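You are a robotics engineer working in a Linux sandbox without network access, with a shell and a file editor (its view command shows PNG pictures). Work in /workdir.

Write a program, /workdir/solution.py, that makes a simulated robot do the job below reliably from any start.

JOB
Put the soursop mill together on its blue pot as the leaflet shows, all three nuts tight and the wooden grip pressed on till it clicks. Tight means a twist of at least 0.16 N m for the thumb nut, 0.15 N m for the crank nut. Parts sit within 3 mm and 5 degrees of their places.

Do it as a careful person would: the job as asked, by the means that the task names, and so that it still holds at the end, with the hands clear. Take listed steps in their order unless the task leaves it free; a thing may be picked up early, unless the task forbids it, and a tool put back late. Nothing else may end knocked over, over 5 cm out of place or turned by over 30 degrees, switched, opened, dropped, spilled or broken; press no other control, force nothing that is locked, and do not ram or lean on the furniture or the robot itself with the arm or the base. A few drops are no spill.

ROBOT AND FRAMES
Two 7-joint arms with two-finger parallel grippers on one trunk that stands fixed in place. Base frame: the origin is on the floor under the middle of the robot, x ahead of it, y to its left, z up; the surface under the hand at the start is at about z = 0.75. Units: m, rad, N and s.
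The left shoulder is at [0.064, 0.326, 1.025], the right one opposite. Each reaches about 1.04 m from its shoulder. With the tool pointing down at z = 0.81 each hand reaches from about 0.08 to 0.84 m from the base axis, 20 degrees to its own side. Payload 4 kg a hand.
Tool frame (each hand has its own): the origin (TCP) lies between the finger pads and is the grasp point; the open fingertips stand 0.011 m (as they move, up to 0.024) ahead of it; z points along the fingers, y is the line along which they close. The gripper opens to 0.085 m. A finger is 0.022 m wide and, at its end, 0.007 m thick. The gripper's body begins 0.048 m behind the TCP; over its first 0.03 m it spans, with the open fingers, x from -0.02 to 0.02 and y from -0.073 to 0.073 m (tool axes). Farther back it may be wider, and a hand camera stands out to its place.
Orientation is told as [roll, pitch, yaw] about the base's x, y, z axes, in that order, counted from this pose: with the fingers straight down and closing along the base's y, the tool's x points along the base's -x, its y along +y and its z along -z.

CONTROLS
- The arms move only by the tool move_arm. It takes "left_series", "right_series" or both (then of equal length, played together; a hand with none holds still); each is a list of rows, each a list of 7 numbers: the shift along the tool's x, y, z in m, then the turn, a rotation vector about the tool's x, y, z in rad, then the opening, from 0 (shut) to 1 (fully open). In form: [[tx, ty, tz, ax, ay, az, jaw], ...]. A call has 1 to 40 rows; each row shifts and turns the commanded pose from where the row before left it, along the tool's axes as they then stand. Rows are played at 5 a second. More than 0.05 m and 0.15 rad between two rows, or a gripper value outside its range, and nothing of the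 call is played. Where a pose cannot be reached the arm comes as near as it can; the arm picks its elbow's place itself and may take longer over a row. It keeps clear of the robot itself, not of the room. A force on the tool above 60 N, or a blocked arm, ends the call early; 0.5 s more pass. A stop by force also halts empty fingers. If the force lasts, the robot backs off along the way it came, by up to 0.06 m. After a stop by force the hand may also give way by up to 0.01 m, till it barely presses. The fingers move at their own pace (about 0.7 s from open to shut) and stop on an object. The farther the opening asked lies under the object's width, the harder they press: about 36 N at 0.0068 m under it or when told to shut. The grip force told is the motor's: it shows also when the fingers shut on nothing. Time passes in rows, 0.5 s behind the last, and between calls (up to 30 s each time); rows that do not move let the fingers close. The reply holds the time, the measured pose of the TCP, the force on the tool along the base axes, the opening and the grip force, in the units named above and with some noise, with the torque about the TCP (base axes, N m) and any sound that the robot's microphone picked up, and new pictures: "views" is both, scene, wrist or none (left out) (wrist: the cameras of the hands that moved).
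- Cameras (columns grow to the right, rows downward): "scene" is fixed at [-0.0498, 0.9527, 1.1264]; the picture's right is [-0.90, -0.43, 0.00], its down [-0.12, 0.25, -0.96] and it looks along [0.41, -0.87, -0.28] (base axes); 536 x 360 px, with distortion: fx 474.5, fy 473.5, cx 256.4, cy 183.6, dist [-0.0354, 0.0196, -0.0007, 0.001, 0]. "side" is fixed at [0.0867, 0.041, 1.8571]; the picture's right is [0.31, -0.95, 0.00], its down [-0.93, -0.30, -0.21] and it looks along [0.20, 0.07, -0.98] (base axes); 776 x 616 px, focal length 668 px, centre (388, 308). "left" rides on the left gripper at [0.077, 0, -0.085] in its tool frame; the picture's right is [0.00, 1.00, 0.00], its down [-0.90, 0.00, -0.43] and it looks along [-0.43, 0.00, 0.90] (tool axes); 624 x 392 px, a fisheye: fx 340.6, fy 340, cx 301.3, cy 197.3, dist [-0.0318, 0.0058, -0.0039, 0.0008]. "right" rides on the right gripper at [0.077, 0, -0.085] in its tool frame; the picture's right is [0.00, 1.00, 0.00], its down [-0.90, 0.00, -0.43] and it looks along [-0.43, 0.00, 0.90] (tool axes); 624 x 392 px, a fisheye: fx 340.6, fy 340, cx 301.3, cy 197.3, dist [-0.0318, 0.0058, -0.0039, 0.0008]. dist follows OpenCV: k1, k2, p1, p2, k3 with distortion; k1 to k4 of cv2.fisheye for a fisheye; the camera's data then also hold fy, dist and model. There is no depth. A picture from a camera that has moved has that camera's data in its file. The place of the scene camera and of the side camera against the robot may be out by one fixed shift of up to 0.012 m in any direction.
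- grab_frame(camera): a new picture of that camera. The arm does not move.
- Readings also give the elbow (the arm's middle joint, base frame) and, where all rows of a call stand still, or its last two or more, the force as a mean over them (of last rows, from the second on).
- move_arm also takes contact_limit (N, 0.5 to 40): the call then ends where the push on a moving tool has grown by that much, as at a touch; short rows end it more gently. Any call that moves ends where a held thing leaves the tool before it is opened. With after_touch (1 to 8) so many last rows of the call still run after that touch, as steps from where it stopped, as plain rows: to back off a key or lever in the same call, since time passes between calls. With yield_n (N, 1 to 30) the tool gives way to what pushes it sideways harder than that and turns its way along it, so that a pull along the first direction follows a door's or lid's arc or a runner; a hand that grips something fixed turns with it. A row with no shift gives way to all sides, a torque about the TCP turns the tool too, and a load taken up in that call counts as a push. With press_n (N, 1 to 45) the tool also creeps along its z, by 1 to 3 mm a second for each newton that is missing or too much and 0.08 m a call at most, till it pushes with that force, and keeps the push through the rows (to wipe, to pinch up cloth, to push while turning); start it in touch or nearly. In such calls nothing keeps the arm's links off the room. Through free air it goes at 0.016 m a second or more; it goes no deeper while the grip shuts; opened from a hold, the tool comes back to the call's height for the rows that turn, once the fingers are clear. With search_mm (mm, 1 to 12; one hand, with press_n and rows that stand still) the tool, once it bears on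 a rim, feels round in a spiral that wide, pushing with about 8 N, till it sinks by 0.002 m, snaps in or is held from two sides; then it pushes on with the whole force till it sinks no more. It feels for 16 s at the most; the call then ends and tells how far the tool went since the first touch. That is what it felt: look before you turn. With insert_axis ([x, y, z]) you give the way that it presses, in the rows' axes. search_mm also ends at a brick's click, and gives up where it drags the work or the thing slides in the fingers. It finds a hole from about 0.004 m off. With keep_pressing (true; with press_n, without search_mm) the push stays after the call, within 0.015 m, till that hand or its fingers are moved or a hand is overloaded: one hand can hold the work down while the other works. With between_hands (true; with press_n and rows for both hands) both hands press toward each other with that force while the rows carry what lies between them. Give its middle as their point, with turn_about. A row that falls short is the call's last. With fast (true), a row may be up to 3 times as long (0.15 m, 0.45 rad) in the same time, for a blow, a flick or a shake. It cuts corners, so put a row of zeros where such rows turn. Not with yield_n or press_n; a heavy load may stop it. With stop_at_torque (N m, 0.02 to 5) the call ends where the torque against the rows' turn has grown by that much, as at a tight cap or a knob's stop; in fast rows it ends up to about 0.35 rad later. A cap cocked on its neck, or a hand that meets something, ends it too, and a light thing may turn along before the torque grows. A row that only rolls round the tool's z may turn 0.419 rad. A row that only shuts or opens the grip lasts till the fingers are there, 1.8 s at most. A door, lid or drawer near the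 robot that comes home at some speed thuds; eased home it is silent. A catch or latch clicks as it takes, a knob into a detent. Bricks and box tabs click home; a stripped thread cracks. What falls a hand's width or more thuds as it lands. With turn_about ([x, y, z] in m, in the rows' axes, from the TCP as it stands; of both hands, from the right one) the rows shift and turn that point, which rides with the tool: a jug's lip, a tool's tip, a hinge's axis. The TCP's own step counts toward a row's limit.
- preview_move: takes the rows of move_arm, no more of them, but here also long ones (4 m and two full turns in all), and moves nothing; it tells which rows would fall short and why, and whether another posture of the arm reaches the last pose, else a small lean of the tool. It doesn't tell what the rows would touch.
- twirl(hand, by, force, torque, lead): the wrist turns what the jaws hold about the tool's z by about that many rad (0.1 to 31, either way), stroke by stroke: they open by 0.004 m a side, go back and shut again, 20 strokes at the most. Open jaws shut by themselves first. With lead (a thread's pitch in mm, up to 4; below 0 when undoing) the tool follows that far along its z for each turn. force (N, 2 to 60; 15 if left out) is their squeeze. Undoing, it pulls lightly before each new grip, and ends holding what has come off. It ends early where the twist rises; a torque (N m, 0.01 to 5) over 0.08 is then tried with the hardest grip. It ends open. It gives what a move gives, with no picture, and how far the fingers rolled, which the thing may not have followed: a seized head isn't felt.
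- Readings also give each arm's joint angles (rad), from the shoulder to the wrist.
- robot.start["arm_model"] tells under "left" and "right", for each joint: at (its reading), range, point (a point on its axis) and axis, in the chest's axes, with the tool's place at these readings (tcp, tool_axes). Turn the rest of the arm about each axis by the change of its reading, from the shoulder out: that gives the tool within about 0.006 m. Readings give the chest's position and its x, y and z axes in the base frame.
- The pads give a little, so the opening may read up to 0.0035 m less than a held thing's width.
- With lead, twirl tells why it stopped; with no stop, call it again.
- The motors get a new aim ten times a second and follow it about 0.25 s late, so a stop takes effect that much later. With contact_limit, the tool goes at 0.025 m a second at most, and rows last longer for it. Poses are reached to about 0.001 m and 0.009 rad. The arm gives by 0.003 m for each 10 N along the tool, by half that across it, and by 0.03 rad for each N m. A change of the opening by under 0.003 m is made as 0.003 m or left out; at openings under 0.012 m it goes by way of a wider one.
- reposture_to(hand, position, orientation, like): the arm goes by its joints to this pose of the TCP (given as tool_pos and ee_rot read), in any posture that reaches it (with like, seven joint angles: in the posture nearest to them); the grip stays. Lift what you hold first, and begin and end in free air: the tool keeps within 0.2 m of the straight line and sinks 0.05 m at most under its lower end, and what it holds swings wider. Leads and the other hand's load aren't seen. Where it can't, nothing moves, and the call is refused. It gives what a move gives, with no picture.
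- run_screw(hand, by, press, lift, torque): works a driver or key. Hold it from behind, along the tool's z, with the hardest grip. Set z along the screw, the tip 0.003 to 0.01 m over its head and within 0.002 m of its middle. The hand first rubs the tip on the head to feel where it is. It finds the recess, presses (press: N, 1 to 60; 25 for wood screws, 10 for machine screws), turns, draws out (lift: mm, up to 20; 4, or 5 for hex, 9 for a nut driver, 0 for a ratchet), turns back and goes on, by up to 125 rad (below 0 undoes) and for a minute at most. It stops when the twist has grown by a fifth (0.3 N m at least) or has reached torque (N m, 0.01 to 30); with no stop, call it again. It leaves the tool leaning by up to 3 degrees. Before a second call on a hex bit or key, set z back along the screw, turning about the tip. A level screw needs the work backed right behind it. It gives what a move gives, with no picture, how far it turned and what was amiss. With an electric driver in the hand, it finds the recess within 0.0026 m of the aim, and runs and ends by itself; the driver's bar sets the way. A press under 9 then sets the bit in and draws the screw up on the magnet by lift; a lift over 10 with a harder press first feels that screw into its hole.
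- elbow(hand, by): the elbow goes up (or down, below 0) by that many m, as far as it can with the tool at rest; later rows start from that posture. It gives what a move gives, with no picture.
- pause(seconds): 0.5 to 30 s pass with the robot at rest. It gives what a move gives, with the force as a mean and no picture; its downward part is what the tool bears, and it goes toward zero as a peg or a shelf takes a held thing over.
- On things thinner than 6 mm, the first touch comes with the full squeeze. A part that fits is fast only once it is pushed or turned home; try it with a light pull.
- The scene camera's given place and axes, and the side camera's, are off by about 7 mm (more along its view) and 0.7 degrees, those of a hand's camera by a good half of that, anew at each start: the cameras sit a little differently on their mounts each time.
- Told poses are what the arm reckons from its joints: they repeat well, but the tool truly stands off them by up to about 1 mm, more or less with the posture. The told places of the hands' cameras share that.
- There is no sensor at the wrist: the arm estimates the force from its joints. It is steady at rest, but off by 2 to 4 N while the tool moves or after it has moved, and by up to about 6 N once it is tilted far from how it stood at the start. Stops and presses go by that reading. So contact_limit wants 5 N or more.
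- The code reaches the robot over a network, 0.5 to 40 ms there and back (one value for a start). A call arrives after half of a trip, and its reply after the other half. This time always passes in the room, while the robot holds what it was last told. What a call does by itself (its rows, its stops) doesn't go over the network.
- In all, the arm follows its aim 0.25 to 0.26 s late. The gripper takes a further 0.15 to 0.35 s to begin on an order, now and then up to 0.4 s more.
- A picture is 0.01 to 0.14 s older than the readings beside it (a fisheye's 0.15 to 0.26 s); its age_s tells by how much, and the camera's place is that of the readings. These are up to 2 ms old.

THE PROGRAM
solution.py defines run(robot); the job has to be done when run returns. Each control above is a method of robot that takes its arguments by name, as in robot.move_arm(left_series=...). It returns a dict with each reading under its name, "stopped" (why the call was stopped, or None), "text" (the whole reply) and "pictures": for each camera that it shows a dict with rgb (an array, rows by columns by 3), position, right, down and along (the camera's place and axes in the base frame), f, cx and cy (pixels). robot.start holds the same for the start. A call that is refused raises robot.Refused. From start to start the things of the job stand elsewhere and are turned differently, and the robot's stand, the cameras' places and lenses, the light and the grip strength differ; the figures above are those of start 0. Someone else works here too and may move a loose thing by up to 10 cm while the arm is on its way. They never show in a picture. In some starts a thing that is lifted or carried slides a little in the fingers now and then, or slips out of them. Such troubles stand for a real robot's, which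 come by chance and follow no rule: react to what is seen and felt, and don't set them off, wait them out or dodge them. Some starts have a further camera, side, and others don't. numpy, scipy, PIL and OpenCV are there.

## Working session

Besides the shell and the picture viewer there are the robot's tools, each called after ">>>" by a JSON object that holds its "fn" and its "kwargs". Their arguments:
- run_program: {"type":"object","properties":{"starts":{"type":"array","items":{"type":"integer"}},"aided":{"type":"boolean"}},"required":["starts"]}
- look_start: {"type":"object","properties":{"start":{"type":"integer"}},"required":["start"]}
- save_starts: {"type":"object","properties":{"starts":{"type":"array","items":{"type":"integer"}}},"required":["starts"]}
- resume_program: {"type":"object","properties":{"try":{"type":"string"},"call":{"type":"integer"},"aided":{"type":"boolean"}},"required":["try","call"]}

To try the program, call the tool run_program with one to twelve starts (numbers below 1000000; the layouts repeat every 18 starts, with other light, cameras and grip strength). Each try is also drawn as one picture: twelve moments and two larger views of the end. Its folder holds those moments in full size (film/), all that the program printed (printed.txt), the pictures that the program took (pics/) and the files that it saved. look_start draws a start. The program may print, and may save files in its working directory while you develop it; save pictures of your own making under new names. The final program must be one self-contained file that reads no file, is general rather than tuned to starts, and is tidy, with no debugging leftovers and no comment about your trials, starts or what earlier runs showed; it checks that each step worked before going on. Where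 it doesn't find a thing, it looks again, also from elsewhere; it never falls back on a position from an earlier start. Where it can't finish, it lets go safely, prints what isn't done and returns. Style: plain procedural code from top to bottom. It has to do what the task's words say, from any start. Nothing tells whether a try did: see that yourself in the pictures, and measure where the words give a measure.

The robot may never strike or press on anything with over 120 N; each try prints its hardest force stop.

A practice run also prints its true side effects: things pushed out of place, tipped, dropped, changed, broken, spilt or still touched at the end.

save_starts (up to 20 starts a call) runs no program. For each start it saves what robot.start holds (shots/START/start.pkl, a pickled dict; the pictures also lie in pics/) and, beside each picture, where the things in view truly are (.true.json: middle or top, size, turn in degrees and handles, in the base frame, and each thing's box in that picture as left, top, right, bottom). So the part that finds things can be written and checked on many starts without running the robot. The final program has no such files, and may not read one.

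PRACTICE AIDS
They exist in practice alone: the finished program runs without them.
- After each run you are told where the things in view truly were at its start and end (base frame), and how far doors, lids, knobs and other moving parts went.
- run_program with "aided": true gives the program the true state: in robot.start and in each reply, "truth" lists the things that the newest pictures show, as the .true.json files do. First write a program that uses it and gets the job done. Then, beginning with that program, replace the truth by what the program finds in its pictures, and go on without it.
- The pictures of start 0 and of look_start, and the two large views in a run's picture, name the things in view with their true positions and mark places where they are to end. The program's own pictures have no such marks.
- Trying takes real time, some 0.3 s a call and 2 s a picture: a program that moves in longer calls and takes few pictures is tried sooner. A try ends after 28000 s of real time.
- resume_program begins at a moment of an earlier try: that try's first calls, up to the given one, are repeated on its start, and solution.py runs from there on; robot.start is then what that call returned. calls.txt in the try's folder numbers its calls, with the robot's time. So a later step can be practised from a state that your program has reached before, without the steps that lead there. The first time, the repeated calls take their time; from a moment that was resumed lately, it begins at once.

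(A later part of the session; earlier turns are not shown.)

```bash
cd /workdir && cat src/a_head.py src/b_shape.py src/c_parts.py
```

```text
"""Assemble the soursop mill on its blue pot, in the order of the leaflet.

Parts are found with the hand cameras: colour and outline give a first guess, then the edges of a
3-D model are fitted to several views. A pose is a 4 x 4 matrix; units are m, rad, N and s.
"""
from types import SimpleNamespace

import cv2
import numpy as np
from scipy import ndimage
from scipy.spatial import cKDTree
from scipy.spatial.transform import Rotation

MM = 0.001
TABLE = 0.750
BOARD = 0.758
RAILS = 0.768
UP = np.array([0.0, 0.0, 1.0])
HANDS = ("left", "right")
BOARDS = ("left board", "right board")

S = SimpleNamespace()  # the robot, its last readings and what is known of the room


class Trouble(Exception):
    """A step did not work."""


# ---------------------------------------------------------------- poses

def unit(v):
    v = np.asarray(v, float)
    return v / (np.linalg.norm(v, axis=-1, keepdims=True) + 1e-12)


def wrap(angle, period=2 * np.pi):
    return (angle + period / 2) % period - period / 2


def heading(angle):
    return np.array([np.cos(angle), np.sin(angle), 0.0])


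def azimuth(v):
    return np.arctan2(v[1], v[0])


def pose(position=(0, 0, 0), turn=(0, 0, 0)):
    """A pose from a position and a rotation vector or matrix."""
    T = np.eye(4)
    turn = np.array(turn, float)
    T[:3, :3] = turn if turn.ndim == 2 else cv2.Rodrigues(turn)[0]
    T[:3, 3] = position
    return T


def inv(T):
    return pose(-T[:3, :3].T @ T[:3, 3], T[:3, :3].T)


def apply(T, points):
    return np.asarray(points) @ T[:3, :3].T + T[:3, 3]


def turn_of(T):
    return Rotation.from_matrix(T[:3, :3]).as_rotvec()


def shifted(T, by):
    return pose(T[:3, 3] + by, T[:3, :3])


def turned(T, turn, about):
    """T turned about a point of the base frame."""
    return pose(about, turn) @ pose(-np.asarray(about)) @ T


def tilt(T):
    return np.arccos(np.clip(T[2, 2], -1, 1))


def levelled(T, to=0.0):
    """T with its z axis set upright, or to this tilt, by the shortest turn."""
    return turned(T, unit(np.cross(T[:3, 2], UP) + 1e-7 * T[:3, 0]) * (tilt(T) - to), T[:3, 3])


def spun(T, angle):
    """T turned about its own z axis."""
    return T @ pose(turn=UP * angle)


def gap(A, B):
    return np.linalg.norm(A[:3, 3] - B[:3, 3])


# ---------------------------------------------------------------- shapes, given in mm

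def loft(rings, closed=True):
    """A skin over a stack of rings: its triangles, and points on its edges with the normals beside them."""
    v = np.array(rings, float) * MM
    if closed:
        v = np.concatenate([v, v[:, :1]], 1)
    a, b, c, d = v[:-1, :-1], v[:-1, 1:], v[1:, 1:], v[1:, :-1]
    normal = unit(np.cross(c - a, d - b))
    across = np.concatenate([-normal[:1], normal, -normal[-1:]], 0)
    along = np.concatenate([normal[:, -1:], normal, normal[:, :1]] if closed
                           else [-normal[:, :1], normal, -normal[:, -1:]], 1)
    last = -1 if closed else None
    start, end, n1, n2 = (np.vstack([x.reshape(-1, 3) for x in pair]) for pair in (
        (v[:, :-1], v[:-1, :last]), (v[:, 1:], v[1:, :last]),
        (across[:-1], along[:, :-1][:, :last]), (across[1:], along[:, 1:][:, :last])))
    length = np.linalg.norm(end - start, axis=1)
    count = np.ceil(length / (0.0012 + 0.012 * np.ptp(v[..., 0])) - 1e-3).astype(int)
    edge = np.repeat(np.arange(len(count)), count)
    share = (np.arange(len(edge)) - np.repeat(np.cumsum(count) - count, count) + 0.5) / count[edge]
    triangles = np.concatenate([np.stack([a, b, c], 2), np.stack([a, c, d], 2)]).reshape(-1, 3, 3)
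    return dict(triangles=triangles, points=start[edge] + (end - start)[edge] * share[:, None],
                tangents=unit(end - start)[edge], n1=n1[edge], n2=n2[edge], weights=length[edge] / count[edge])


def lathe(profile, x=0.0, y=0.0, sides=32, lobes=0):
    """A turned body. The profile (r, z) runs up the outside; a third number gives the depth of the lobes."""
    a = np.arange(sides) * 2 * np.pi / sides
    rings = []
    for r, z, *depth in profile:
        radius = r - sum(depth) * (1 - np.cos(lobes * a)) / 2
        rings.append(np.c_[x + radius * np.cos(a), y + radius * np.sin(a), np.full(sides, z)])
    return loft(rings)


def prism(outline, low, high):
    """A convex, anticlockwise outline drawn up from low to high."""
    outline = np.array(outline, float)
    middle = outline * 0 + outline.mean(0)
    return loft([np.c_[xy, np.full(len(xy), z)]
                 for xy, z in ((middle, low), (outline, low), (outline, high), (middle, high))])


def box(x0, x1, y0, y1, low, high):
    return prism([(x0, y0), (x1, y0), (x1, y1), (x0, y1)], low, high)


def arc(x, y, r, start, end, count=8):
    return [(x + r * np.cos(a), y + r * np.sin(a)) for a in np.radians(np.linspace(start, end, count))]


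def telling(skin):
    """A small feature that has to count for more than its length."""
    return {**skin, "weights": skin["weights"] * 2.5}


def shape(*skins):
    """A part made of skins."""
    part = SimpleNamespace(**{key: np.concatenate([s[key] for s in skins]) for key in skins[0]})
    t = part.triangles
    normals = np.cross(t[:, 1] - t[:, 0], t[:, 2] - t[:, 0])
    real = np.linalg.norm(normals, axis=1) > 1e-12
    part.triangles, part.normals = t[real], normals[real]
    part.sharp = (part.n1 * part.n2).sum(1) < 0.7
    part.middle = (part.points.min(0) + part.points.max(0)) / 2
    part.radius = np.linalg.norm(part.points - part.middle, axis=1).max()
    part.cloud = part.points[np.unique(np.round(part.points / (0.002 + part.radius / 60)), axis=0, return_index=True)[1]]
    return part


def hidden(part, eye, points):
    """Which points the part hides from the eye; all in the part's frame."""
    front = ((eye - part.triangles[:, 0]) * part.normals).sum(1) > 0
    a, b, c = (part.triangles[front] - eye).astype(np.float32).transpose(1, 0, 2)
    rays = (points - eye).astype(np.float32)
    rays *= 1 - 0.0012 / np.linalg.norm(rays, axis=1, keepdims=True)
    n = part.normals[front].astype(np.float32)
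    hit = rays @ n.T < (a * n).sum(1)
    for p, q in ((a, b), (b, c), (c, a)):
        hit &= rays @ np.cross(p, q).T <= 0
    return hit.any(1)


def contour(part, T, view, most=250, screens=()):
    """Indices and weights of the part's edge points that the view sees, past the screening (part, pose)s."""
    eye = apply(inv(T), view.pose[:3, 3])
    rays = unit(eye - part.points)
    f1, f2 = (rays * part.n1).sum(1) > 0, (rays * part.n2).sum(1) > 0
    weights = part.weights * np.linalg.norm(np.cross(rays, part.tangents), axis=1) * np.where(f1 != f2, 1.0, 0.6)
    index = np.flatnonzero((f1 != f2) | (part.sharp & f1))
    total = np.cumsum(weights[index])
    index, count = np.unique(index[np.searchsorted(total, (np.arange(most) + 0.5) * total[-1] / most)],
                             return_counts=True)
    seen = ~hidden(part, eye, part.points[index])
    for other, place in screens:
        back = inv(place)
        seen &= ~hidden(other, apply(back, view.pose[:3, 3]), apply(back @ T, part.points[index]))
    return index[seen], count[seen] / most


# ---------------------------------------------------------------- the parts, upright, with the origin under their middle

def ring(r, z, x=0.0):
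    """The mouth of a hole in a flat face."""
    return lathe([(r, z + 0.02), (0, z + 0.02)], x, sides=32)


def paddle(start):
    a, z = np.radians(start + np.linspace(0, 108.7, 13)), np.linspace(0, 21.8, 13)
    return loft([np.c_[r * np.cos(a), r * np.sin(a), z + up] for r, up in ((9, 0), (46, 0), (46, 2), (9, 2), (9, 0))],
                closed=False)


RIM = lathe(arc(77.2, 67.7, 2.35, -90, 270, 17), sides=72)
SHAFT = [lathe([(0, 3), (3.5, 3), (3.5, 14.6), (10, 14.6), (10, 24.5), (5, 24.5), (5, 79.7), (0, 79.7)], sides=24),
         box(-3.45, 3.45, -3.45, 3.45, 79.7, 91.2), lathe([(3, 91.2), (3, 101), (2, 102), (0, 102)], sides=16)]
STUD, PIN = 0.0899, 0.0555
EARS = [skin for x in (-1, 1) for skin in (
    box(91.2 * x - 11.1, 91.2 * x + 11.1, -11.5, 11.5, 61.2, 65.2),
    lathe([(2.9, 65.2), (2.9, 82), (2.4, 82.5), (0, 82.5)], x * STUD / MM, sides=16))]

PARTS = {
    "rim": shape(RIM),
    "ears": shape(*EARS),
    "stud": shape(lathe([(2.9, 0), (2.9, 10.5), (2.4, 11), (0, 11)], sides=24)),
    "shaft": shape(*SHAFT),
    "pot": shape(RIM, lathe([(0, 0), (77.5, 0), (77.5, 66), (75.5, 66), (75.5, 3), (0, 3)], sides=48)),
    "hopper": shape(*EARS, lathe([(43.8, 0), (55, 0), (55, 13), (71, 13), (74, 20), (83.6, 20), (83.6, 21.5), (58.3, 21.5),
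                                  (81.7, 65.5), (78.5, 65.5), (52.5, 14), (52.5, 3), (43.8, 3), (43.8, 0)], sides=64)),
    "leaflet": shape(loft([[(x, y, z) for y in np.linspace(210, -210, 15)]
                           for x, z in [*np.linspace((-97, 1), (56, 265), 14), (96, 0)]], closed=False)),
    "left board": shape(loft([[(x, y, 8) for y in np.linspace(134, -134, 6)] for x in np.linspace(-154, 154, 6)], closed=False)),
    "stands": shape(lathe([(8, 8), (8, 29), (4, 29), (4, 8)], 85, -70, 16), lathe([(4, 8), (4, 17.5), (0, 17.5)], -40, -30, 16),
                    box(-60, -20, 84, 92, 8, 18), box(-60, -20, 46, 54, 8, 18),
                    box(-135, -85, 56, 64, 8, 18), box(-135, -85, -64, -56, 8, 18)),
    "sieve": shape(lathe([(0, 0), (51, 0), (51, 3), (8, 3)], sides=48), ring(45.8, 3),
                   telling(lathe([(8, 3), (8, 19), (5.2, 19), (3.9, 17.5), (3.9, 6), (0, 6)], sides=24))),
    "rotor": shape(paddle(0), paddle(180), *SHAFT),
    "spring": shape(lathe([(6.8, 0), (8.4, 0), (8.4, 21.5), (6.8, 21.5), (6.8, 0)], sides=24)),
    "bush": shape(lathe([(5.7, 0), (11.2, 0), (11.2, 9.1), (5.7, 9.1), (5.7, 0)])),
    "bar": shape(box(-102.6, 102.6, -11.85, 11.85, 0, 6), ring(5.8, 6), ring(3.7, 6, 89.9), ring(3.7, 6, -89.9)),
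    "first thumb nut": shape(lathe([(3.4, 0), (7, 0), (7, 5.5), (12.5, 5.5), (12.5, 16), (3.4, 16), (3.4, 0)])),
    "crank": shape(prism(arc(57.5, 0, 9.8, -90, 90, 13) + arc(-7.1, 6.2, 3.6, 90, 180, 5) + arc(-7.1, -6.2, 3.6, 180, 270, 5),
                         0, 12), telling(box(-3.9, 3.9, -3.9, 3.9, 12, 12.02)), box(-3.9, 3.9, -3.9, 3.9, -0.02, 0),
                   telling(lathe([(4, 12), (4, 28.5), (2.5, 30), (0, 30)], PIN / MM, sides=20))),
    "crank nut": shape(lathe([(0, 9), (3.4, 9), (3.4, 0), (7.5, 0), (7.5, 5.3), (14.6, 5.3, 1.8), (14.6, 12.6, 1.8),
                              (13, 16, 1.8), (0, 18)], sides=48, lobes=6)),
    "grip": shape(lathe([(0, 5), (4, 5), (4, 0), (9.7, 0), (10.7, 1), (10.7, 20), (13.4, 28.8), (12.9, 36.9), (5.7, 41.7),
                         (0, 42)])),
}
PARTS["second thumb nut"], PARTS["right board"] = PARTS["first thumb nut"], PARTS["left board"]


SEATS = {  # in the leaflet's order: the hand that mounts a part, what it sits on, and where on that (mm)
    "hopper": ("left", "pot", (0, 0, 50)),
    "sieve": ("left", "hopper", (0, 0, 3.5)),
    "rotor": ("right", "sieve", (0, 0, 6)),
    "spring": ("right", "rotor", (0, 0, 24.5)),
    "bush": ("right", "rotor", (0, 0, 46)),
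    "bar": ("right", "hopper", (0, 0, 65.3)),
    "first thumb nut": ("left", "hopper", (STUD / MM, 0, 71.4)),
    "second thumb nut": ("left", "hopper", (-STUD / MM, 0, 71.4)),
    "crank": ("right", "rotor", (0, 0, 79.7)),
    "crank nut": ("right", "crank", (0, 0, 12)),
    "grip": ("right", "crank", (PIN / MM, 0, 12)),
}
```

```bash
cd /workdir && cat src/j_steps.py
```

```text
# ---------------------------------------------------------------- the steps of the leaflet

SNUG, TIGHT = 0.1, 0.28
THREAD = 0.0062  # how far over its seat a nut comes to rest on the start of its thread


def seat_of(name):
    """The pose at which the part is to sit, going by what is known of the mill."""
    hand, parent, offset = SEATS[name]
    seat = pose(apply(S.places[parent], np.array(offset) * MM), UP * azimuth(S.places[parent][:3, 0]))
    if name == "hopper":
        return pose(seat[:3, 3], UP * (azimuth(seat[:3, 3] - shoulder(hand)) + np.pi / 2))
    return pose(seat[:3, 3], S.places["hopper"][:3, :3]) if name == "rotor" else seat


def ways_to_sit(name, seat):
    """(cost, pose)s: the seat, turned in each way that comes to the same. The crank is to point at the left hand."""
    count = 2 if name in ("hopper", "rotor", "bar", "crank") else 24
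    ways = [spun(seat, angle) for angle in np.arange(count) * 2 * np.pi / count]
    return [(0.0, T) for T in ways if name != "crank" or T[1, 0] > 0]


def rise_for(name, seat):
    """How high over its seat the part is clear of the mill."""
    points = obstacles(name)
    beneath = np.linalg.norm(points[:, :2] - seat[:2, 3], axis=1) < max(PARTS[name].radius + 0.02, 0.085 * (seat[2, 3] < 0.86))
    return points[beneath, 2].max() - seat[2, 3] + 0.02


def screens(*left_out):
    return [(PARTS[name], S.places[name]) for name in S.mounted if name not in left_out]


def best_spin(name, T, views, hiding, most=24):
    """T, turned about its own z axis by up to so many degrees, as suits the views best."""
    return max((spun(T, angle) for angle in np.radians(np.arange(-most, most + 1, 2))),
               key=lambda T: match(name, T, views, hiding, 2.5))


def move_mill(change):
    for name in ["pot"] + S.mounted:
        S.places[name] = change @ S.places[name]


def follow_mill(views):
    """Measure where the mill stands now; returns whether the views show it near its known place."""
    base, sight = ("hopper", "hopper") if S.mounted else ("pot", "rim")
    T = fit(sight, S.places[base], views, [0.005, 0.005, 0.0002, 0.001, 0.001, 0.01], (12, 10, 8, 6, 5, 4, 3, 2, 1.5, 1),
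            screens(base))
    if match(sight, T, views, screens(base)) < 0.22:
        return False
    move_mill(T @ inv(S.places[base]))
    if S.mounted:
        base, sight = ("bar", "bar") if "bar" in S.mounted else ("hopper", "ears")
        T = fit(sight, best_spin(sight, S.places[base], views, screens(base)), views, [0.0002] * 5 + [0.03], screens=screens(base))
        change = turned(np.eye(4), UP * turn_of(T @ inv(S.places[base]))[2], S.places["hopper"][:3, 3])
        move_mill(change)
    return True


def find_mill(hand):
    """Look for the mill from high above, after it has been moved."""
    base = "hopper" if S.mounted else "pot"
    old = S.places[base]
    views = look_at(hand, old[:3, 3], [(yaw, 0.3) for yaw in (2.2, np.pi, 4.1)], 0.36)
    if not views:
        raise Trouble("the mill cannot be seen")
    starts = [T for x in (-0.08, 0, 0.08) for y in (-0.08, 0, 0.08)
              for T in best_shifted(PARTS[base], [shifted(spun(old, a), [x, y, 0]) for a in np.radians(range(-40, 41, 8))],
                                    views, 0.006, 0.042, [0], 1)]
    T = max((fit(base, T, views, [0.01, 0.01, 1e-4, 1e-4, 1e-4, 0.1], (6, 4, 3, 2, 1.5, 1)) for T in starts),
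            key=lambda T: match(base, T, views))
    if match(base, T, views) < 0.2:
        raise Trouble("the mill was not found")
    move_mill(T @ inv(old))


def view_seat(hand, name):
    """Views from three sides of where the part is to sit."""
    for again in range(3):
        point = seat_of(name)[:3, 3]
        views = circle(hand, np.r_[point[:2], max(point[2], 0.845)], 0.2 if point[2] < 0.87 else 0.16)
        if len(views) > 1 and follow_mill(views) and np.linalg.norm(seat_of(name)[:3, 3] - point) < 0.015:
            return views
        find_mill(hand)
    raise Trouble(f"the seat of the {name} was not made out")


def measure_seat(name, views):
    """Fit the very thing that the part is to go onto; returns the seat."""
    if name == "rotor":
        S.places["sieve"] = fit("sieve", S.places["sieve"], views, [0.002, 0.002, 0.0003, 0.002, 0.002, 0.001],
                                screens=screens("sieve"))
    if name == "crank":
        S.places["rotor"] = fit("rotor", best_spin("rotor", S.places["rotor"], views, screens("rotor"), 88), views,
                                [0.001, 0.001, 0.0003, 0.01, 0.01, 0.05], screens=screens("rotor"))
    if name in ("spring", "bush", "bar", "crank"):
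        S.places["rotor"] = fit("shaft", S.places["rotor"], views, [0.001, 0.001, 0.0003, 0.02, 0.02, 0.01],
                                (6, 4, 3, 2, 1.5, 1, 1), screens("rotor"), about=UP * 0.015)
    if name == "bar":
        S.places["hopper"] = fit("ears", S.places["hopper"], views, [0.001, 0.001, 0.0003, 0.001, 0.001, 0.02], screens=screens())
    if name in ("crank nut", "grip"):
        S.places["crank"] = fit("crank", best_spin("crank", S.places["crank"], views, screens("crank"), 40), views,
                                [0.001, 0.001, 0.001, 0.02, 0.05, 0.05], (6, 4, 3, 2, 1.5, 1, 1), screens("crank"), about=(0, 0, 0))
    if "thumb nut" in name:
        return fit("stud", seat_of(name), views, [0.0015, 0.0015, 0.0002, 0.001, 0.001, 0.001], (8, 6, 4, 3, 2, 1.5, 1, 1))
    return seat_of(name)


def seen_on_seat(name, seat, views):
    """(match, pose) of the part on its seat or, if it has to be driven home, a little over that."""
    slack = [0.002, 0.002, 0.002, 0.04, 0.08 if name == "crank" else 0.04, 0.03]
    starts = [shifted(seat, UP * up) for up in ((0, 0.005, 0.01) if "nut" in name or name == "grip" else (0,))]
    if name in ("hopper", "rotor", "crank"):
        starts = [best_spin(name, seat, views, screens(), 180 if name == "crank" else 90)]
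    found = [fit(name, T, views, slack, (8, 6, 4, 3, 2, 1.5, 1, 1), screens(), about=(0, 0, 0)) for T in starts]
    return max(((match(name, T, views, screens()), T) for T in found), key=lambda x: x[0])


def thread_on(hand, start, goal, allowed_short, lever=None):
    """Lower the held part from start to the goal. Where it catches, lift it a little and try beside that spot."""
    glide(hand, carrying(hand, start), 0.02)
    short = lower(hand, goal, 0.002 if gap(start, goal) > 0.04 else 0.0012)
    for count in range(1, 16):
        if short < allowed_short:
            return
        aside = heading(2.4 * count) * (0.5 + 0.12 * count) * MM
        twist = UP * (count % 3 - 1) * (count > 3) * 0.0008 / lever if lever else UP * 0
        share = min((short + 0.004) / (start[2, 3] - goal[2, 3]), 1.0)
        over, under = (turned(shifted(T, aside), twist, T[:3, 3])
                       for T in (shifted(goal, share * (start[:3, 3] - goal[:3, 3])), goal))
        move(hand, shifted(S.aim[hand], UP * 0.004))
        glide(hand, carrying(hand, over))
        short = lower(hand, under)
    if short >= allowed_short:
        raise Trouble(f"the {S.held[hand].name} does not go down onto its seat")


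def bring(hand, name, seat):
    """Fetch the part and lower it as far as it goes by its own weight."""
    rise, ways = rise_for(name, seat), ways_to_sit(name, seat)
    fetch(hand, name, ways, rise)
    load = S.held[hand]
    goal = best_goal(hand, name, load.pose, load.width, ways, rise - 0.002)
    if goal is None:
        raise Trouble(f"the {name} cannot be brought over its seat")
    go(hand, carrying(hand, shifted(goal, UP * rise)))
    view = look(hand)
    if not inspect(hand, view):
        raise Trouble(f"the {name} has slid in the fingers")
    base, sight = ("hopper", "hopper") if S.mounted else ("pot", "rim")
    if match(sight, S.places[base], [without(view, [(name, view.tool @ load.pose)])], screens(base), 2.5) < 0.2:
        raise Trouble("the mill has been moved")
    start = shifted(goal, UP * {"hopper": 0.03, "sieve": 0.02, "rotor": 0.017, "grip": 0.022}.get(name, 0.014))
    if name in ("spring", "bush", "bar", "crank"):
        start = pose(apply(S.places["rotor"], UP * 0.105), goal[:3, :3])
    if name == "bar":
        midway = pose(apply(S.places["rotor"], UP * 0.077), goal[:3, :3])
        thread_on(hand, start, midway, 0.001)
        start = shifted(goal, UP * 0.0195)
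    allowed_short = {"hopper": 0.008, "sieve": 0.005, "grip": 0.0175}.get(name, THREAD + 0.0022 if "nut" in name else 0.003)
    thread_on(hand, start, goal, allowed_short, {"bar": STUD, "crank": 0.01}.get(name))


def upright_at(hand, position):
    """The tool's pose with the fingers straight down at the position, and no other turn."""
    return down_at(position, azimuth(-tool(hand)[:3, 0]))


def straddle(hand, name):
    """Set the open fingers upright round a nut that stands on its thread."""
    nut = S.places[name][:3, 3]
    grasp = max(GRASPS[name], key=lambda grasp: -grasp.pose[2, 2] - grasp.cost)
    set_opening(hand, grasp.width + 0.014)
    go(hand, down_at(nut + UP * (grasp.pose[2, 3] + 0.035)))
    if move(hand, down_at(nut + UP * grasp.pose[2, 3]), 0.004, contact_limit=8):
        raise Trouble(f"the fingers met something at the {name}")


def screw_down(hand, name, seat):
    """Run the nut between the fingers down its thread and tighten it."""
    height = tool(hand)[2, 3]
    lowest, torque = height - (S.places[name][2, 3] - seat[2, 3]) - 0.0005, SNUG
    for _ in range(12):
        reply = note(S.robot.twirl(hand=hand, by=15 if torque == SNUG else 0.4, lead=1.0, torque=torque))
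        lose_aim(hand)
        S.opening[hand], stopped = width_of(hand), reply["stopped"] or ""
        if "nothing" in stopped:
            del S.places[name]
            raise Trouble(f"the {name} fell off its thread")
        height = max(height - reply["fingers rolled"] / (2 * np.pi) * MM, lowest)
        glide(hand, upright_at(hand, [*tool(hand)[:2, 3], height]))
        if torque == TIGHT and "torque asked for" in stopped:
            S.fast.append(name)
            return glide(hand, backed(S.aim[hand], 0.04), 0.02)
        torque = TIGHT if stopped else torque
    raise Trouble(f"the {name} does not come tight")


def fence_crank(hand):
    """Set the fingers loosely round the crank's pin, so that the rotor cannot turn, with the crank along the bar."""
    crank, options = S.places["crank"], []
    set_opening(hand, 0.03)
    points = obstacles("crank")
    askew = wrap(azimuth(S.places["bar"][:3, 0]) - azimuth(crank[:3, 0]), np.pi)
    pin = apply(crank, [PIN, 0, 0.024])
    for grasp in grasps(8, 0, [4], leans=[55, 65]):
        T = pose(pin, levelled(crank)[:3, :3]) @ grasp.pose
        inward = -unit(T[:2, 2]) @ crank[:2, 0]
        before = inward > 0.8 and clearance(T, 0.03, points) > 0.004 and posture(hand, backed(T, 0.07))
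        if before and way_is_clear(hand, [backed(T, 0.07)]) and follow(hand, before[1], T) is not None:
            options.append((before[0] - 3 * inward - T[2, 2] + 2 * T[2, 0], T))
    if not options:
        raise Trouble("the crank cannot be held")
    T = min(options, key=lambda option: option[0])[1]
    go(hand, backed(T, 0.07))
    glide(hand, backed(T, 0.02))
    if move(hand, T, 0.004, contact_limit=8) and gap(tool(hand), T) > 0.003:
        raise Trouble("the fingers met something at the crank")
    set_opening(hand, 0.012)
    play(hand, [turned(T, UP * angle, crank[:3, 3]) for angle in np.linspace(0, askew + 0.03, 8)[1:]])
    S.places["crank"] = turned(crank, UP * askew, crank[:3, 3])
    S.places["rotor"] = turned(S.places["rotor"], UP * askew, crank[:3, 3])


def tighten(hand, name, seat):
    """Tighten a nut that is held on its thread, or stands on it."""
    load = S.held[hand]
    if load and (np.linalg.norm(load.pose[:2, 3]) > 0.0015 or tilt(load.pose) < np.pi - 0.04):
        let_go(hand)
    elif load:
        S.held[hand], S.places[name] = None, tool(hand) @ load.pose
    if not load or S.opening[hand] > 0:
        straddle(hand, name)
    if name == "crank nut":
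        fence_crank(other(hand))
    screw_down(hand, name, seat)
    if name == "crank nut":
        set_opening(other(hand), 0.03)
        glide(other(hand), backed(S.aim[other(hand)], 0.07), 0.02)


def press_down(hand, depth):
    """Press straight down, harder and harder, until something clicks."""
    goal = shifted(tool(hand), -UP * depth)
    for limit in (12, 12, 12, 12):
        move(hand, goal, 0.002, contact_limit=limit)
        if "click" in S.now["text"]:
            return True
    return False


def press_grip(hand, seat):
    """Press the grip home on its pin: in the fingers if it is held, else with their tips."""
    if S.held[hand]:
        clicked = press_down(hand, (tool(hand) @ S.held[hand].pose)[2, 3] - seat[2, 3] + 0.02)
        let_go(hand)
    else:
        set_opening(hand, 0)
        top = apply(S.places["grip"], UP * 0.042)
        for lean in (0, 0.15, 0.3):
            T = pose(top, UP * (azimuth(top - shoulder(hand)) + np.pi)) @ DOWN @ pose(turn=(0, -lean, 0)) @ pose(-UP * reach_of_tips(0))
            if travel(hand, shifted(T, UP * 0.018)):
                break
        else:
            raise Trouble("the grip cannot be reached")
        clicked = press_down(hand, top[2] - seat[2, 3])
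        glide(hand, shifted(T, UP * 0.02), 0.01)
    if clicked:
        S.fast.append("grip")


def advance(name):
    """Look at the part's seat and do what is still lacking there; returns whether nothing was."""
    hand = SEATS[name][0]
    views = view_seat(hand, name)
    seat = measure_seat(name, views)
    score, T = seen_on_seat(name, seat, views)
    empty = S.before.setdefault(name, SimpleNamespace(score=score, views=views))
    aside, above = np.linalg.norm(T[:2, 3] - seat[:2, 3]), T[2, 3] - seat[2, 3]
    there = score > max(0.25, empty.score + 0.1) and aside < 0.003 and tilt(T) < np.radians(12 if name == "crank" else 7)
    fastened = "nut" in name or name == "grip"
    if there:
        S.places[name] = T
        if abs(above) < 0.0025 and (name in S.fast or not fastened):
            return True
    if not (there and fastened):
        bring(hand, name, seat)
    if "nut" in name:
        tighten(hand, name, seat)
    elif name == "grip":
        press_grip(hand, seat)
    else:
        let_go(hand)
    return False


def withdraw():
    """Bring both hands into free air, and set down what they still hold."""
    for hand in HANDS[::-1]:
        rest()
        lose_aim(hand)
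        load = S.held[hand]
        if load:
            move(hand, shifted(S.aim[hand], UP * np.clip(0.94 - (tool(hand) @ load.pose)[2, 3], 0, 0.12)), 0.01)
            set_down(hand, free_places(load.name, [hand], levelled(tool(hand) @ load.pose)))
        elif not way_is_clear(hand, [tool(hand)]):
            set_opening(hand, width_of(hand) + 0.01)
            move(hand, backed(S.aim[hand], 0.06), 0.01)


def attempt(step, *arguments):
    """Do a step, after leaving behind what went wrong in the last; None if it goes wrong itself."""
    try:
        if S.troubled:
            withdraw()
        S.troubled = False
        return step(*arguments)
    except Trouble as trouble:
        print(f"Trouble: {trouble}.")
        S.troubled = True


def run(robot):
    begin(robot)
    if any(attempt(look_round) for _ in range(2)):
        any(attempt(secure_round_parts) for _ in range(4))
        for name in SEATS:
            if not any(attempt(advance, name) for _ in range(8)):
                break
            S.mounted.append(name)
    for hand in HANDS:
        attempt(park, hand)
    lacking = [name for name in SEATS if name not in S.mounted]
    print(f"Not mounted: {', '.join(lacking)}." if lacking else "The mill is together.")
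```

```bash
cd /workdir && cat src/d_vision.py src/e_fit.py src/g_look.py
```

```text
# ---------------------------------------------------------------- pictures

def edge_directions(image):
    """For each pixel, the doubled direction of its edge, as a vector that is short where there is none."""
    gx, gy = (cv2.Sobel(image, cv2.CV_32F, *order, scale=1 / 8) for order in ((1, 0), (0, 1)))
    xx, yy, xy, light = (values @ np.ones(3, np.float32) for values in (gx * gx, gy * gy, gx * gy, image))
    return np.dstack([xx - yy, 2 * xy]) / (xx + yy + (light / 60 + 2) ** 2)[..., None]


def make_view(picture, at, mount):
    """A picture taken with the tool at a pose, by a camera that sits off its drawn place by mount."""
    smooth = cv2.GaussianBlur(picture["rgb"].astype(np.float32), (0, 0), 0.6)
    return SimpleNamespace(tool=at, pose=at @ CAMERA @ mount, rgb=picture["rgb"], smooth=smooth, edges=edge_directions(smooth),
                           focal=np.array([picture["f"], picture.get("fy", picture["f"])]),
                           centre=np.array([picture["cx"], picture["cy"]]), dist=np.array(picture["dist"])[:4],
                           usable=np.ones(smooth.shape[:2], np.uint8))


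def project(view, points):
    p = (points - view.pose[:3, 3]) @ view.pose[:3, :3]
    r = np.hypot(p[..., 0], p[..., 1]) + 1e-12
    angle = np.minimum(np.arctan2(r, p[..., 2]), 1.4)
    bent = angle * np.polyval([*view.dist[::-1], 1.0], angle ** 2)
    return p[..., :2] * (bent / r)[..., None] * view.focal + view.centre


def rays_of(view, pixels):
    p = (np.asarray(pixels, float) - view.centre) / view.focal
    bent = angle = np.hypot(p[..., 0], p[..., 1]) + 1e-12
    for _ in range(5):
        angle = bent / np.polyval([*view.dist[::-1], 1.0], angle ** 2)
    return np.concatenate([p * (np.sin(angle) / bent)[..., None], np.cos(angle)[..., None]], -1) @ view.pose[:3, :3].T


def sample(image, pixels, mode=cv2.INTER_LINEAR):
    """The image's values at an array of pixels; zero outside it."""
    flat = pixels.reshape(-1, 2).astype(np.float32)
    rows = np.resize(flat, (-(-len(flat) // 1024), 1024, 2))
    values = cv2.remap(image, rows, None, mode).reshape(-1, *image.shape[2:])
    return values[:len(flat)].reshape(*pixels.shape[:-1], *image.shape[2:])


def in_sight(view, pixels):
    return sample(view.usable, pixels, cv2.INTER_NEAREST) > 0


def pixels_and_normals(view, points, tangents):
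    pixels = project(view, points)
    along = unit(project(view, points + tangents * 1e-4) - pixels)
    return pixels, np.stack([along[..., 1], -along[..., 0]], -1)


def nearest_edges(view, pixels, normals, spread):
    """How far along each normal the likeliest edge lies, and how sure that is (0 to 1)."""
    steps = np.arange(-np.ceil(2.5 * spread + 1), np.ceil(2.5 * spread + 1) + 0.1, 0.5)
    line = pixels[:, None] + steps[:, None] * normals[:, None]
    side = 1.2 * normals[:, None, ::-1] * [1, -1]
    colour = (sample(view.smooth, line - side) + sample(view.smooth, line) + sample(view.smooth, line + side)) / 3
    slope = np.linalg.norm(colour[:, 2:] - colour[:, :-2], axis=2)
    before, here, after = slope[:, :-2], slope[:, 1:-1], slope[:, 2:]
    offset = steps[2:-2] + 0.25 * (after - before) / np.maximum(2 * here - before - after, 1e-3)
    contrast = here / (colour[:, 2:-2].mean(2) + 40)
    strength = contrast ** 2 / (contrast ** 2 + 0.08 ** 2) * (1 + np.minimum(contrast, 0.5)) / 1.5
    peak = (here > before) & (here >= after) & in_sight(view, line[:, 2:-2])
    likely = np.where(peak, strength * np.exp(-0.5 * np.minimum((offset / spread) ** 2, 50)), 0)
    best = likely.argmax(1)[:, None]
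    return (np.take_along_axis(np.where(peak, offset, 0), best, 1)[:, 0], np.take_along_axis(likely, best, 1)[:, 0])


def edge_equations(view, points, tangents, weights, spread, about):
    """Offsets to the edges, their weights, and how a shift and a turn of the points would change them."""
    pixels, normals = pixels_and_normals(view, points, tangents)
    offset, sure = nearest_edges(view, pixels, normals, spread)
    by_shift = np.stack([((project(view, points + d) - pixels) * normals).sum(1) for d in np.eye(3) * 1e-5], 1) / 1e-5
    return offset, sure * weights * in_sight(view, pixels), np.c_[by_shift, np.cross(points - about, by_shift)]


def match(name, T, views, screens=(), spread=1.2):
    """The share of the part's visible edges that lie on edges of the views (0 to 1)."""
    part, found, sought = PARTS[name], 0.0, 0.15 * len(views)
    for view in views:
        index, weights = contour(part, T, view, 160, screens)
        if len(index):
            pixels, normals = pixels_and_normals(view, apply(T, part.points[index]), part.tangents[index] @ T[:3, :3].T)
            weights = weights * in_sight(view, pixels)
            found += (nearest_edges(view, pixels, normals, spread)[1] * weights).sum()
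            sought += 0.85 * weights.sum()
    return found / sought


def fit(name, start, views, slack, spreads=(4, 3, 2, 1.5, 1, 1), screens=(), prior=None, about=None):
    """The pose near start that lays the part's edges on those of the views.

    slack tells how far it may well shift along, and turn about, each axis (from prior, if that is given).
    """
    part, T = PARTS[name], start
    prior = start if prior is None else prior
    about = part.middle if about is None else np.asarray(about)
    stiffness = 1 / np.array(slack, float) ** 2
    for spread in spreads:
        centre = apply(T, about)
        H, b = np.diag(stiffness), -stiffness * np.r_[centre - apply(prior, about), turn_of(T @ inv(prior))]
        for view in views:
            index, weights = contour(part, T, view, 200, screens)
            if len(index):
                offset, weights, J = edge_equations(view, apply(T, part.points[index]), part.tangents[index] @ T[:3, :3].T,
                                                    weights * 90 / (spread + 0.5), spread, centre)
                H, b = H + J.T @ (J * weights[:, None]), b + J.T @ (weights * offset)
        step = np.linalg.solve(H, b)
        T = shifted(turned(T, step[3:], centre), step[:3])
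    return T


def fit_mount(hand, T, views):
    """Fit the camera's place on the hand, and the pot's pose, to views of the pot's rim from several sides."""
    rim, mount = PARTS["rim"], S.mount[hand]
    stiffness = 1 / np.array([0.05, 0.05, 0.001] + [0.006] * 3 + [0.01] * 3) ** 2
    for spread in (10, 8, 8, 6, 5, 4, 3, 2, 2, 1.5, 1, 1):
        H, b = np.diag(stiffness), -stiffness * np.r_[0, 0, T[2, 3] - TABLE, mount[:3, 3], turn_of(mount)]
        for view in views:
            view.pose = view.tool @ CAMERA @ mount
            index, weights = contour(rim, T, view, 400)
            offset, weights, J = edge_equations(view, apply(T, rim.points[index]), rim.tangents[index] @ T[:3, :3].T,
                                                weights * 200 / (spread + 0.5), spread, view.pose[:3, 3])
            J = np.c_[J[:, :3], -J[:, :3] @ view.pose[:3, :3], -J[:, 3:] @ view.pose[:3, :3]]
            H, b = H + J.T @ (J * weights[:, None]), b + J.T @ (weights * offset)
        step = np.linalg.solve(H, b)
        T, mount = shifted(T, step[:3]), mount @ pose(step[3:6], step[6:])
    for view in views:
        view.pose = view.tool @ CAMERA @ mount
    return T, mount


# ---------------------------------------------------------------- looking

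def mask_fingers(view, width):
    """Mark the pixels that the hand's own fingers hide."""
    for points in hand_points(width, 3)[:5].reshape(10, -1, 3):
        pixels = np.round(project(view, apply(view.tool, points))).astype(np.int32)
        cv2.fillConvexPoly(view.usable, cv2.convexHull(pixels), 0)
    view.usable[view.rgb.max(2) == 0] = 0
    view.usable = cv2.erode(view.usable, np.ones((5, 5), np.uint8), borderValue=0)


def without(view, things):
    """The view without the pixels that show these (name, pose)s."""
    covered = np.zeros_like(view.usable)
    for name, T in things:
        part = PARTS[name]
        front = ((apply(inv(T), view.pose[:3, 3]) - part.triangles[:, 0]) * part.normals).sum(1) > 0
        for triangle in np.round(project(view, apply(T, part.triangles[front]))).astype(np.int32):
            cv2.fillConvexPoly(covered, triangle, 1)
    return SimpleNamespace(**{**vars(view), "usable": view.usable * (1 - cv2.dilate(covered, np.ones((5, 5))))})


def painted_out(views, *kept):
    """The views without the known things, save those named."""
    return [without(view, [thing for thing in S.places.items() if thing[0] not in kept + BOARDS]) for view in views]


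def look(hand):
    """A view through the camera of the hand, which has to be at rest."""
    view = make_view(S.robot.grab_frame(camera=hand)["pictures"][hand], tool(hand), S.mount[hand])
    mask_fingers(view, width_of(hand))
    return view


def aimed_at(target, yaw, slant, distance):
    """The tool pose at which the camera looks at the target, at this slant from the vertical."""
    T = down_at((0, 0, 0), yaw) @ pose(turn=(0, CAMERA_SLANT - slant, 0))
    camera = T @ CAMERA
    return shifted(T, target - camera[:3, 2] * distance - camera[:3, 3])


def look_at(hand, target, viewpoints, distance):
    """Views of the target from as near each (yaw, slant) as the arm and the room allow."""
    changes = sorted(((a, b, c) for a in (0, 0.35, -0.35, 0.7, -0.7) for b in (0, 0.2, -0.2, 0.4, -0.4)
                      for c in (0, 0.025, 0.05, 0.09)), key=lambda x: abs(x[0]) + 1.5 * abs(x[1]) + 9 * x[2])
    views = []
    for yaw, slant in viewpoints:
        for turn, lean, farther in changes:
            T = aimed_at(target, yaw + turn, slant + lean, distance + farther)
            if way_is_clear(hand, [T], 0.015) and travel(hand, T):
                views.append(look(hand))
                break
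    return views


def circle(hand, target, distance):
    """Views from three sides with the hand upright over the target, so that the camera's errors cancel."""
    park(other(hand))
    if S.opening[hand] < 0.07:
        set_opening(hand, OPEN)
    yaws = np.pi + np.array([-1.5, 0, 1.5]) * np.sign(tool(hand)[1, 0] or 1) * -1
    return look_at(hand, target, [(yaw, CAMERA_SLANT) for yaw in yaws], distance)


def survey(hand, again=0):
    """Views of the hand's half of the table from above; each time again, from other places."""
    park(other(hand))
    side, views = 1 if hand == "left" else -1, []
    for x, y in ((0.36, 0.36), (0.58, 0.36), (0.58, 0.18), (0.56, 0.0), (0.36, 0.12)):
        target = [x, 0.05 + side * y, TABLE] + heading(2.4 * again) * [0.02, 0.06, 0] * (again > 0)
        if travel(hand, aimed_at(target, np.pi, 0.15, 0.39)):
            views.append(look(hand))
    return views


def calibrate(hand, overviews):
    """Measure how the camera sits on the hand, by the pot's rim; returns whether the views agree."""
    park(other(hand))
    tour = np.radians([(90, 5), (90, 40), (180, 30), (270, 40), (270, 5)])
    views = look_at(hand, apply(S.places["pot"], UP * 0.068), tour, 0.2)
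    S.places["pot"], S.mount[hand] = fit_mount(hand, S.places["pot"], views)
    for view in overviews:
        view.pose = view.tool @ CAMERA @ S.mount[hand]
    agreeing = [view for view in overviews if match("rim", S.places["pot"], [view], spread=3) > 0.3]
    S.places["pot"], S.mount[hand] = fit_mount(hand, S.places["pot"], views + agreeing)
    for view in overviews:
        view.pose = view.tool @ CAMERA @ S.mount[hand]
    return len(views) >= 3 and min(match("rim", S.places["pot"], [view]) for view in views) > 0.35
```

```bash
cd /workdir && cat src/f_arm.py
```

```text
# ---------------------------------------------------------------- arms

DOWN = pose(turn=(0, np.pi, 0))
OPEN = 0.085
WRIST = 0.3094
CAMERA_SLANT = 0.4448
CAMERA = pose([0.0769, 0, -0.0844], (0, -CAMERA_SLANT, 0)) @ pose(turn=UP * np.pi / 2)


def note(reply):
    S.now.update(reply)
    return reply


def reading(hand, name):
    return np.array(S.now[f"{hand}_{name}"], float)


def lose_aim(hand):
    """After a call that moves the hand by its own lights, its pose has to stand in for its aim."""
    S.aim[hand], S.samples[hand] = tool(hand), 0


def tool(hand):
    """The measured pose of the TCP."""
    turn = Rotation.from_euler("xyz", reading(hand, "ee_rot")).as_matrix()
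    return pose(reading(hand, "tool_pos"), turn @ DOWN[:3, :3])


def down_at(position, yaw=np.pi):
    return pose(position, UP * yaw) @ DOWN


HOME = {"left": down_at([0.36, 0.5, 1.15]), "right": down_at([0.36, -0.36, 1.15])}
EASY = np.array([0.2, 0.0, 1.2])  # a part is easy to stand up when its top points here


def other(hand):
    return HANDS[hand == "left"]


def width_of(hand):
    return float(reading(hand, "grip_width"))


def reach_of_tips(width):
    """How far the fingertips stand ahead of the TCP at this opening."""
    return np.sqrt(0.05715 ** 2 - (width / 2 - 0.0049) ** 2) - 0.0321


def forward(hand, joints):
    """The tool's pose, and a point and the direction of each joint's axis."""
    model = S.arms[hand]
    R, t = np.eye(3), np.zeros(3)
    points, axes = [], []
    for axis, point, change in zip(model["axis"], model["point"], joints - model["at"]):
        points.append(R @ point + t)
        axes.append(R @ axis)
        R = R @ cv2.Rodrigues(axis * change)[0]
        t = points[-1] - R @ point
    chest = np.array(S.now["chest position"])
    return pose(R @ model["tcp"] + t + chest, R @ model["tool_axes"].T), np.array(points) + chest, np.array(axes)


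def solve_joints(hand, goal, joints, free=np.ones(7)):
    """The joint angles that reach the goal with the least change, or None."""
    for _ in range(20):
        T, points, axes = forward(hand, joints)
        error = np.r_[goal[:3, 3] - T[:3, 3], 0.3 * turn_of(goal @ inv(T))]
        if np.abs(error).max() < 2e-4:
            return joints
        J = np.c_[np.cross(axes, T[:3, 3] - points), 0.3 * axes].T * free
        step = J.T @ np.linalg.solve(J @ J.T + 2e-5 * np.eye(6), error)
        joints = joints + step * min(1.0, 0.6 / np.abs(step).max())
    return None


def links(points):
    """Points along the arm, given those of its joints."""
    return np.vstack([np.linspace(points[1], points[3], 8), np.linspace(points[3], points[5], 6), points[6]])


def allowed(hand, joints, margin=0.08):
    """Within the joints' ranges, with the elbow high, and the links off the wall, the trunk and the resting arm."""
    low, high = S.arms[hand]["range"].T
    if joints is None or (joints < low + margin).any() or (joints > high - margin).any():
        return False
    points = forward(hand, joints)[1]
    return (points[3:, 1].min() > S.wall + 0.075 and points[3:6, 2].min() > TABLE + 0.15 and points[5, 0] > 0.15
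            and np.linalg.norm(links(points)[:, None] - S.resting[other(hand)], axis=2).min() > 0.09 + margin)


def shoulder(hand):
    return S.arms[hand]["point"][1] + S.now["chest position"]


def in_reach(hand, T):
    return 0.25 < np.linalg.norm(apply(T, -UP * WRIST) - shoulder(hand)) < 0.7325


def posture(hand, goal):
    """(strain, joints) of an easy elbow-up posture for the goal, or None."""
    if not in_reach(hand, goal):
        return None
    wrist = apply(goal, -UP * WRIST) - shoulder(hand)
    best = None
    for swivel in (0.0, 0.5, -0.5, 1.0, -1.0):
        if best and best[0] < abs(swivel) + 0.3:
            break
        seed = np.array([azimuth(wrist) * S.arms[hand]["axis"][0, 2], 0.6, swivel, 1.4, 0.0, 1.1, 0.0])
        seed[6] = -turn_of(inv(forward(hand, seed)[0]) @ goal)[2]
        found = solve_joints(hand, goal, seed, np.array([1, 1, 0, 1, 1, 1, 1]))
        if found is None:
            continue
        for joints in (wrap(found), wrap(found * [1, 1, 1, 1, 1, -1, 1] + [0, 0, 0, 0, np.pi, 0, np.pi])):
            strain = (abs(swivel) + 0.5 * abs(joints[4]) + 4 * max(0, 0.35 - abs(joints[5]))
                      + 2 * max(0, abs(joints[6]) - 2.4) + 2 * max(0, 0.45 - joints[3]))
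            if allowed(hand, joints) and (best is None or strain < best[0]):
                best = (strain, joints)
    return best


def between(A, B, count):
    """Even steps from A (left out) to B."""
    turn = turn_of(B @ inv(A))
    return [shifted(turned(A, turn * s, A[:3, 3]), (B[:3, 3] - A[:3, 3]) * s) for s in np.arange(1, count + 1) / count]


def step_count(A, B, shift=0.04, turn=0.13):
    return int(max(1, np.ceil(gap(A, B) / shift), np.ceil(np.linalg.norm(turn_of(inv(A) @ B)) / turn)))


def follow(hand, joints, goal):
    """The joints at the end of a straight move to the goal, or None if the arm cannot keep to it."""
    start = forward(hand, joints)[0]
    for T in between(start, goal, step_count(start, goal, 0.06, 0.3)):
        joints = solve_joints(hand, T, joints)
        if not allowed(hand, joints, 0.04):
            return None
    return joints


# ---------------------------------------------------------------- keeping clear

def hand_boxes(width):
    """Boxes (low corner, high corner) around the half of the hand with y > 0, in the tool's frame."""
    y, tip = width / 2 / MM, reach_of_tips(width) / MM
    return MM * np.array([
        [[-11, y, tip - 38], [11, y + 7.5, tip]],
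        [[-11, y, tip - 38], [11, y + 14, tip - 10]],
        [[-19, y, tip - 55], [19, y + 28, tip - 32]],
        [[-20, y * 0.8, -70], [20, max(y + 33, 54), tip - 52]],
        [[-20, 0, -100], [20, 64 + y / 4.5, -48]],
        [[-44, 0, -320], [44, 44, -70]],
        [[55, 0, -125], [100, 20, -66]],
        [[0, 0, -180], [95, 50, -120]]])


def hand_points(width, count=2):
    """A lattice of points in each of the hand's boxes, on both of its sides."""
    shares = np.indices([count] * 3).reshape(3, -1).T / (count - 1)
    low, high = hand_boxes(width).transpose(1, 0, 2)[:, :, None]
    half = low + shares * (high - low)
    return np.stack([half, half * [1, -1, 1]], 1)


def floor_under(points, margin=0.002):
    """The height of the table, or of a board that is taken as wider by the margin, under each point."""
    height = np.full(len(points), TABLE)
    for name in BOARDS:
        if name in S.places:
            height[(np.abs(apply(inv(S.places[name]), points)[:, :2]) < np.add([0.154, 0.134], margin)).all(1)] = BOARD
    return height


def obstacles(*left_out):
    """Points on all the things whose places are known."""
    clouds = [apply(T, PARTS[name].cloud) for name, T in S.places.items() if name not in left_out + BOARDS]
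    return np.vstack(clouds + [np.zeros((1, 3))])


def distance_to_hand(T, width, points):
    local = apply(inv(T), points)
    local = local[(np.abs(local[:, :2]) < 0.15).all(1) & (local[:, 2] < 0.08)]
    local[:, 1] = np.abs(local[:, 1])
    boxes = hand_boxes(width)
    outside = np.maximum(np.maximum(boxes[:, None, 0] - local, local - boxes[:, None, 1]), 0)
    return np.sqrt((outside ** 2).sum(2).min(initial=0.05 ** 2))


def clearance(T, width, points):
    """The least distance from the hand at T to the points, the wall and the table."""
    outer = apply(T, hand_points(width).reshape(-1, 3))
    return min(distance_to_hand(T, width, points), outer[:, 1].min() - S.wall, (outer[:, 2] - floor_under(outer)).min())


def way_is_clear(hand, poses, margin=0.012):
    """Whether the hand, with what it holds, keeps off everything at each of the poses."""
    points = np.r_[obstacles(), apply(tool(other(hand)), hand_points(width_of(other(hand)), 5).reshape(-1, 3))]
    for T in poses:
        if clearance(T, width_of(hand), points) < margin:
            return False
        if S.held[hand]:
            load = apply(T @ S.held[hand].pose, PARTS[S.held[hand].name].cloud)
            near = points[(np.abs(points - load.mean(0)) < np.ptp(load, axis=0) + 0.03).all(1)]
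            if load[:, 2].min() < BOARD + margin or len(near) and cKDTree(near).query(load[::3])[0].min() < margin:
                return False
    return True


# ---------------------------------------------------------------- moving

def check_load(hand):
    """Make sure that what the hand has taken is still between its fingers."""
    load = S.held[hand]
    if load and width_of(hand) < max(0.5 * load.width, 0.001):
        S.held[hand] = None
        raise Trouble(f"the {load.name} slipped out of the fingers")


def play(hand, poses, **options):
    """Take the hand through the poses, one row each. Returns why it was stopped, or None."""
    for first in range(0, len(poses), 40):
        rows = []
        for T in poses[first:first + 40]:
            step = inv(S.aim[hand]) @ T
            rows.append([*map(float, step[:3, 3]), *map(float, turn_of(step)), float(S.opening[hand] / OPEN)])
            S.aim[hand] = T
        reply = note(S.robot.move_arm(**{hand + "_series": rows}, views="none", **options))
        if reply["stopped"] or "press_n" in options or "yield_n" in options:
            lose_aim(hand)
        check_load(hand)
        if reply["stopped"]:
            return reply["stopped"]
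    return None


def move(hand, goal, step=0.04, **options):
    """A straight move, with a short last row, which the arm follows most exactly. Returns why it was stopped."""
    start = S.aim[hand]
    count, fine = step_count(start, goal, step), step_count(start, goal, 0.004, 0.04)
    poses = between(start, goal, count)
    if fine > 2 * count:
        poses.insert(-1, between(start, goal, fine)[-2])
    return play(hand, poses, **options)


def rest(seconds=0.5):
    note(S.robot.pause(seconds=seconds))


def glide(hand, goal, step=0.04):
    """A straight move through free air, ending at rest. The readings refine the aim, which is not told."""
    stopped = move(hand, goal, step)
    if stopped:
        raise Trouble(f"the {hand} hand met something: {stopped}")
    rest()
    S.samples[hand] = min(S.samples[hand] + 1, 4)
    S.aim[hand] = between(goal, tool(hand), S.samples[hand])[0]
    if gap(goal, tool(hand)) > 0.005:
        S.aim[hand] = tool(hand)
        raise Trouble(f"the {hand} hand fell short of {goal[:3, 3].round(3)}")


def set_opening(hand, width):
    """Open or shut the fingers; returns the width that they come to."""
    S.opening[hand] = float(np.clip(width, 0, OPEN))
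    play(hand, [S.aim[hand]] * 3)
    return width_of(hand)


def swing(hand, goal, joints):
    """Go to the goal by the joints."""
    angles = Rotation.from_matrix(goal[:3, :3] @ DOWN[:3, :3]).as_euler("xyz")
    try:
        reply = note(S.robot.reposture_to(hand=hand, position=goal[:3, 3].tolist(), orientation=angles.tolist(),
                                          like=joints.tolist()))
    except S.robot.Refused:
        return False
    lose_aim(hand)
    check_load(hand)
    if reply["stopped"]:
        raise Trouble(f"the {hand} arm met something: {reply['stopped']}")
    return True


def travel(hand, goal):
    """Go to the goal in an easy posture, rising on the way as far as is needed; False if there is no clear way."""
    start, here = tool(hand), reading(hand, "joint angles")
    last = posture(hand, goal)
    if last is None:
        return False
    straight = follow(hand, here, goal) if step_count(start, goal) < 15 or gap(start, goal) < 0.1 else None
    if (straight is not None and np.abs(straight - last[1]).max() < 0.5
            and way_is_clear(hand, between(start, goal, 2 * step_count(start, goal))[:-1])):
        glide(hand, goal)
        return True
    for height in min(start[2, 3], goal[2, 3]) + np.array([0, 0.03, 0.06, 0.1, 0.14, 0.19, 0.25]):
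        raised, over = (shifted(T, UP * max(0, height - T[2, 3])) for T in (start, goal))
        first, second = follow(hand, here, raised), follow(hand, last[1], over)
        if gap(start, raised) < MM:
            first = here
        if first is None or second is None:
            continue
        way = np.linspace(first, second, int(np.abs(second - first).max() / 0.06) + 3)[1:-1]
        if not way_is_clear(hand, [forward(hand, joints)[0] for joints in way] + between(goal, over, 4)):
            continue
        if gap(start, raised) > MM:
            glide(hand, raised)
        if swing(hand, over, second):
            glide(hand, goal) if gap(goal, over) > MM else rest()
            return True
        start, here = tool(hand), reading(hand, "joint angles")
    return False


def go(hand, goal):
    """Travel to the goal, by way of the hand's resting place if need be."""
    if not (travel(hand, goal) or travel(hand, HOME[hand]) and travel(hand, goal)):
        raise Trouble(f"no clear way for the {hand} hand to {goal[:3, 3].round(3)}")


def park(hand):
    if gap(tool(hand), HOME[hand]) > 0.02:
        go(hand, HOME[hand])


def begin(robot):
    S.robot, S.now = robot, dict(robot.start)
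    S.arms = {hand: {key: np.array(value, float) for key, value in robot.start["arm_model"][hand].items()}
              for hand in HANDS}
    S.aim = {hand: tool(hand) for hand in HANDS}
    S.samples = {hand: 0 for hand in HANDS}
    S.opening = {hand: OPEN for hand in HANDS}
    S.held = {hand: None for hand in HANDS}
    S.mount = {hand: np.eye(4) for hand in HANDS}
    S.places, S.mounted, S.fast, S.wrong, S.before, S.wall = {}, [], [], [], {}, -0.49
    S.troubled = False
    S.resting = {hand: np.zeros((1, 3)) for hand in HANDS}
    S.resting = {hand: links(forward(hand, posture(hand, HOME[hand])[1])[1]) for hand in HANDS}
```

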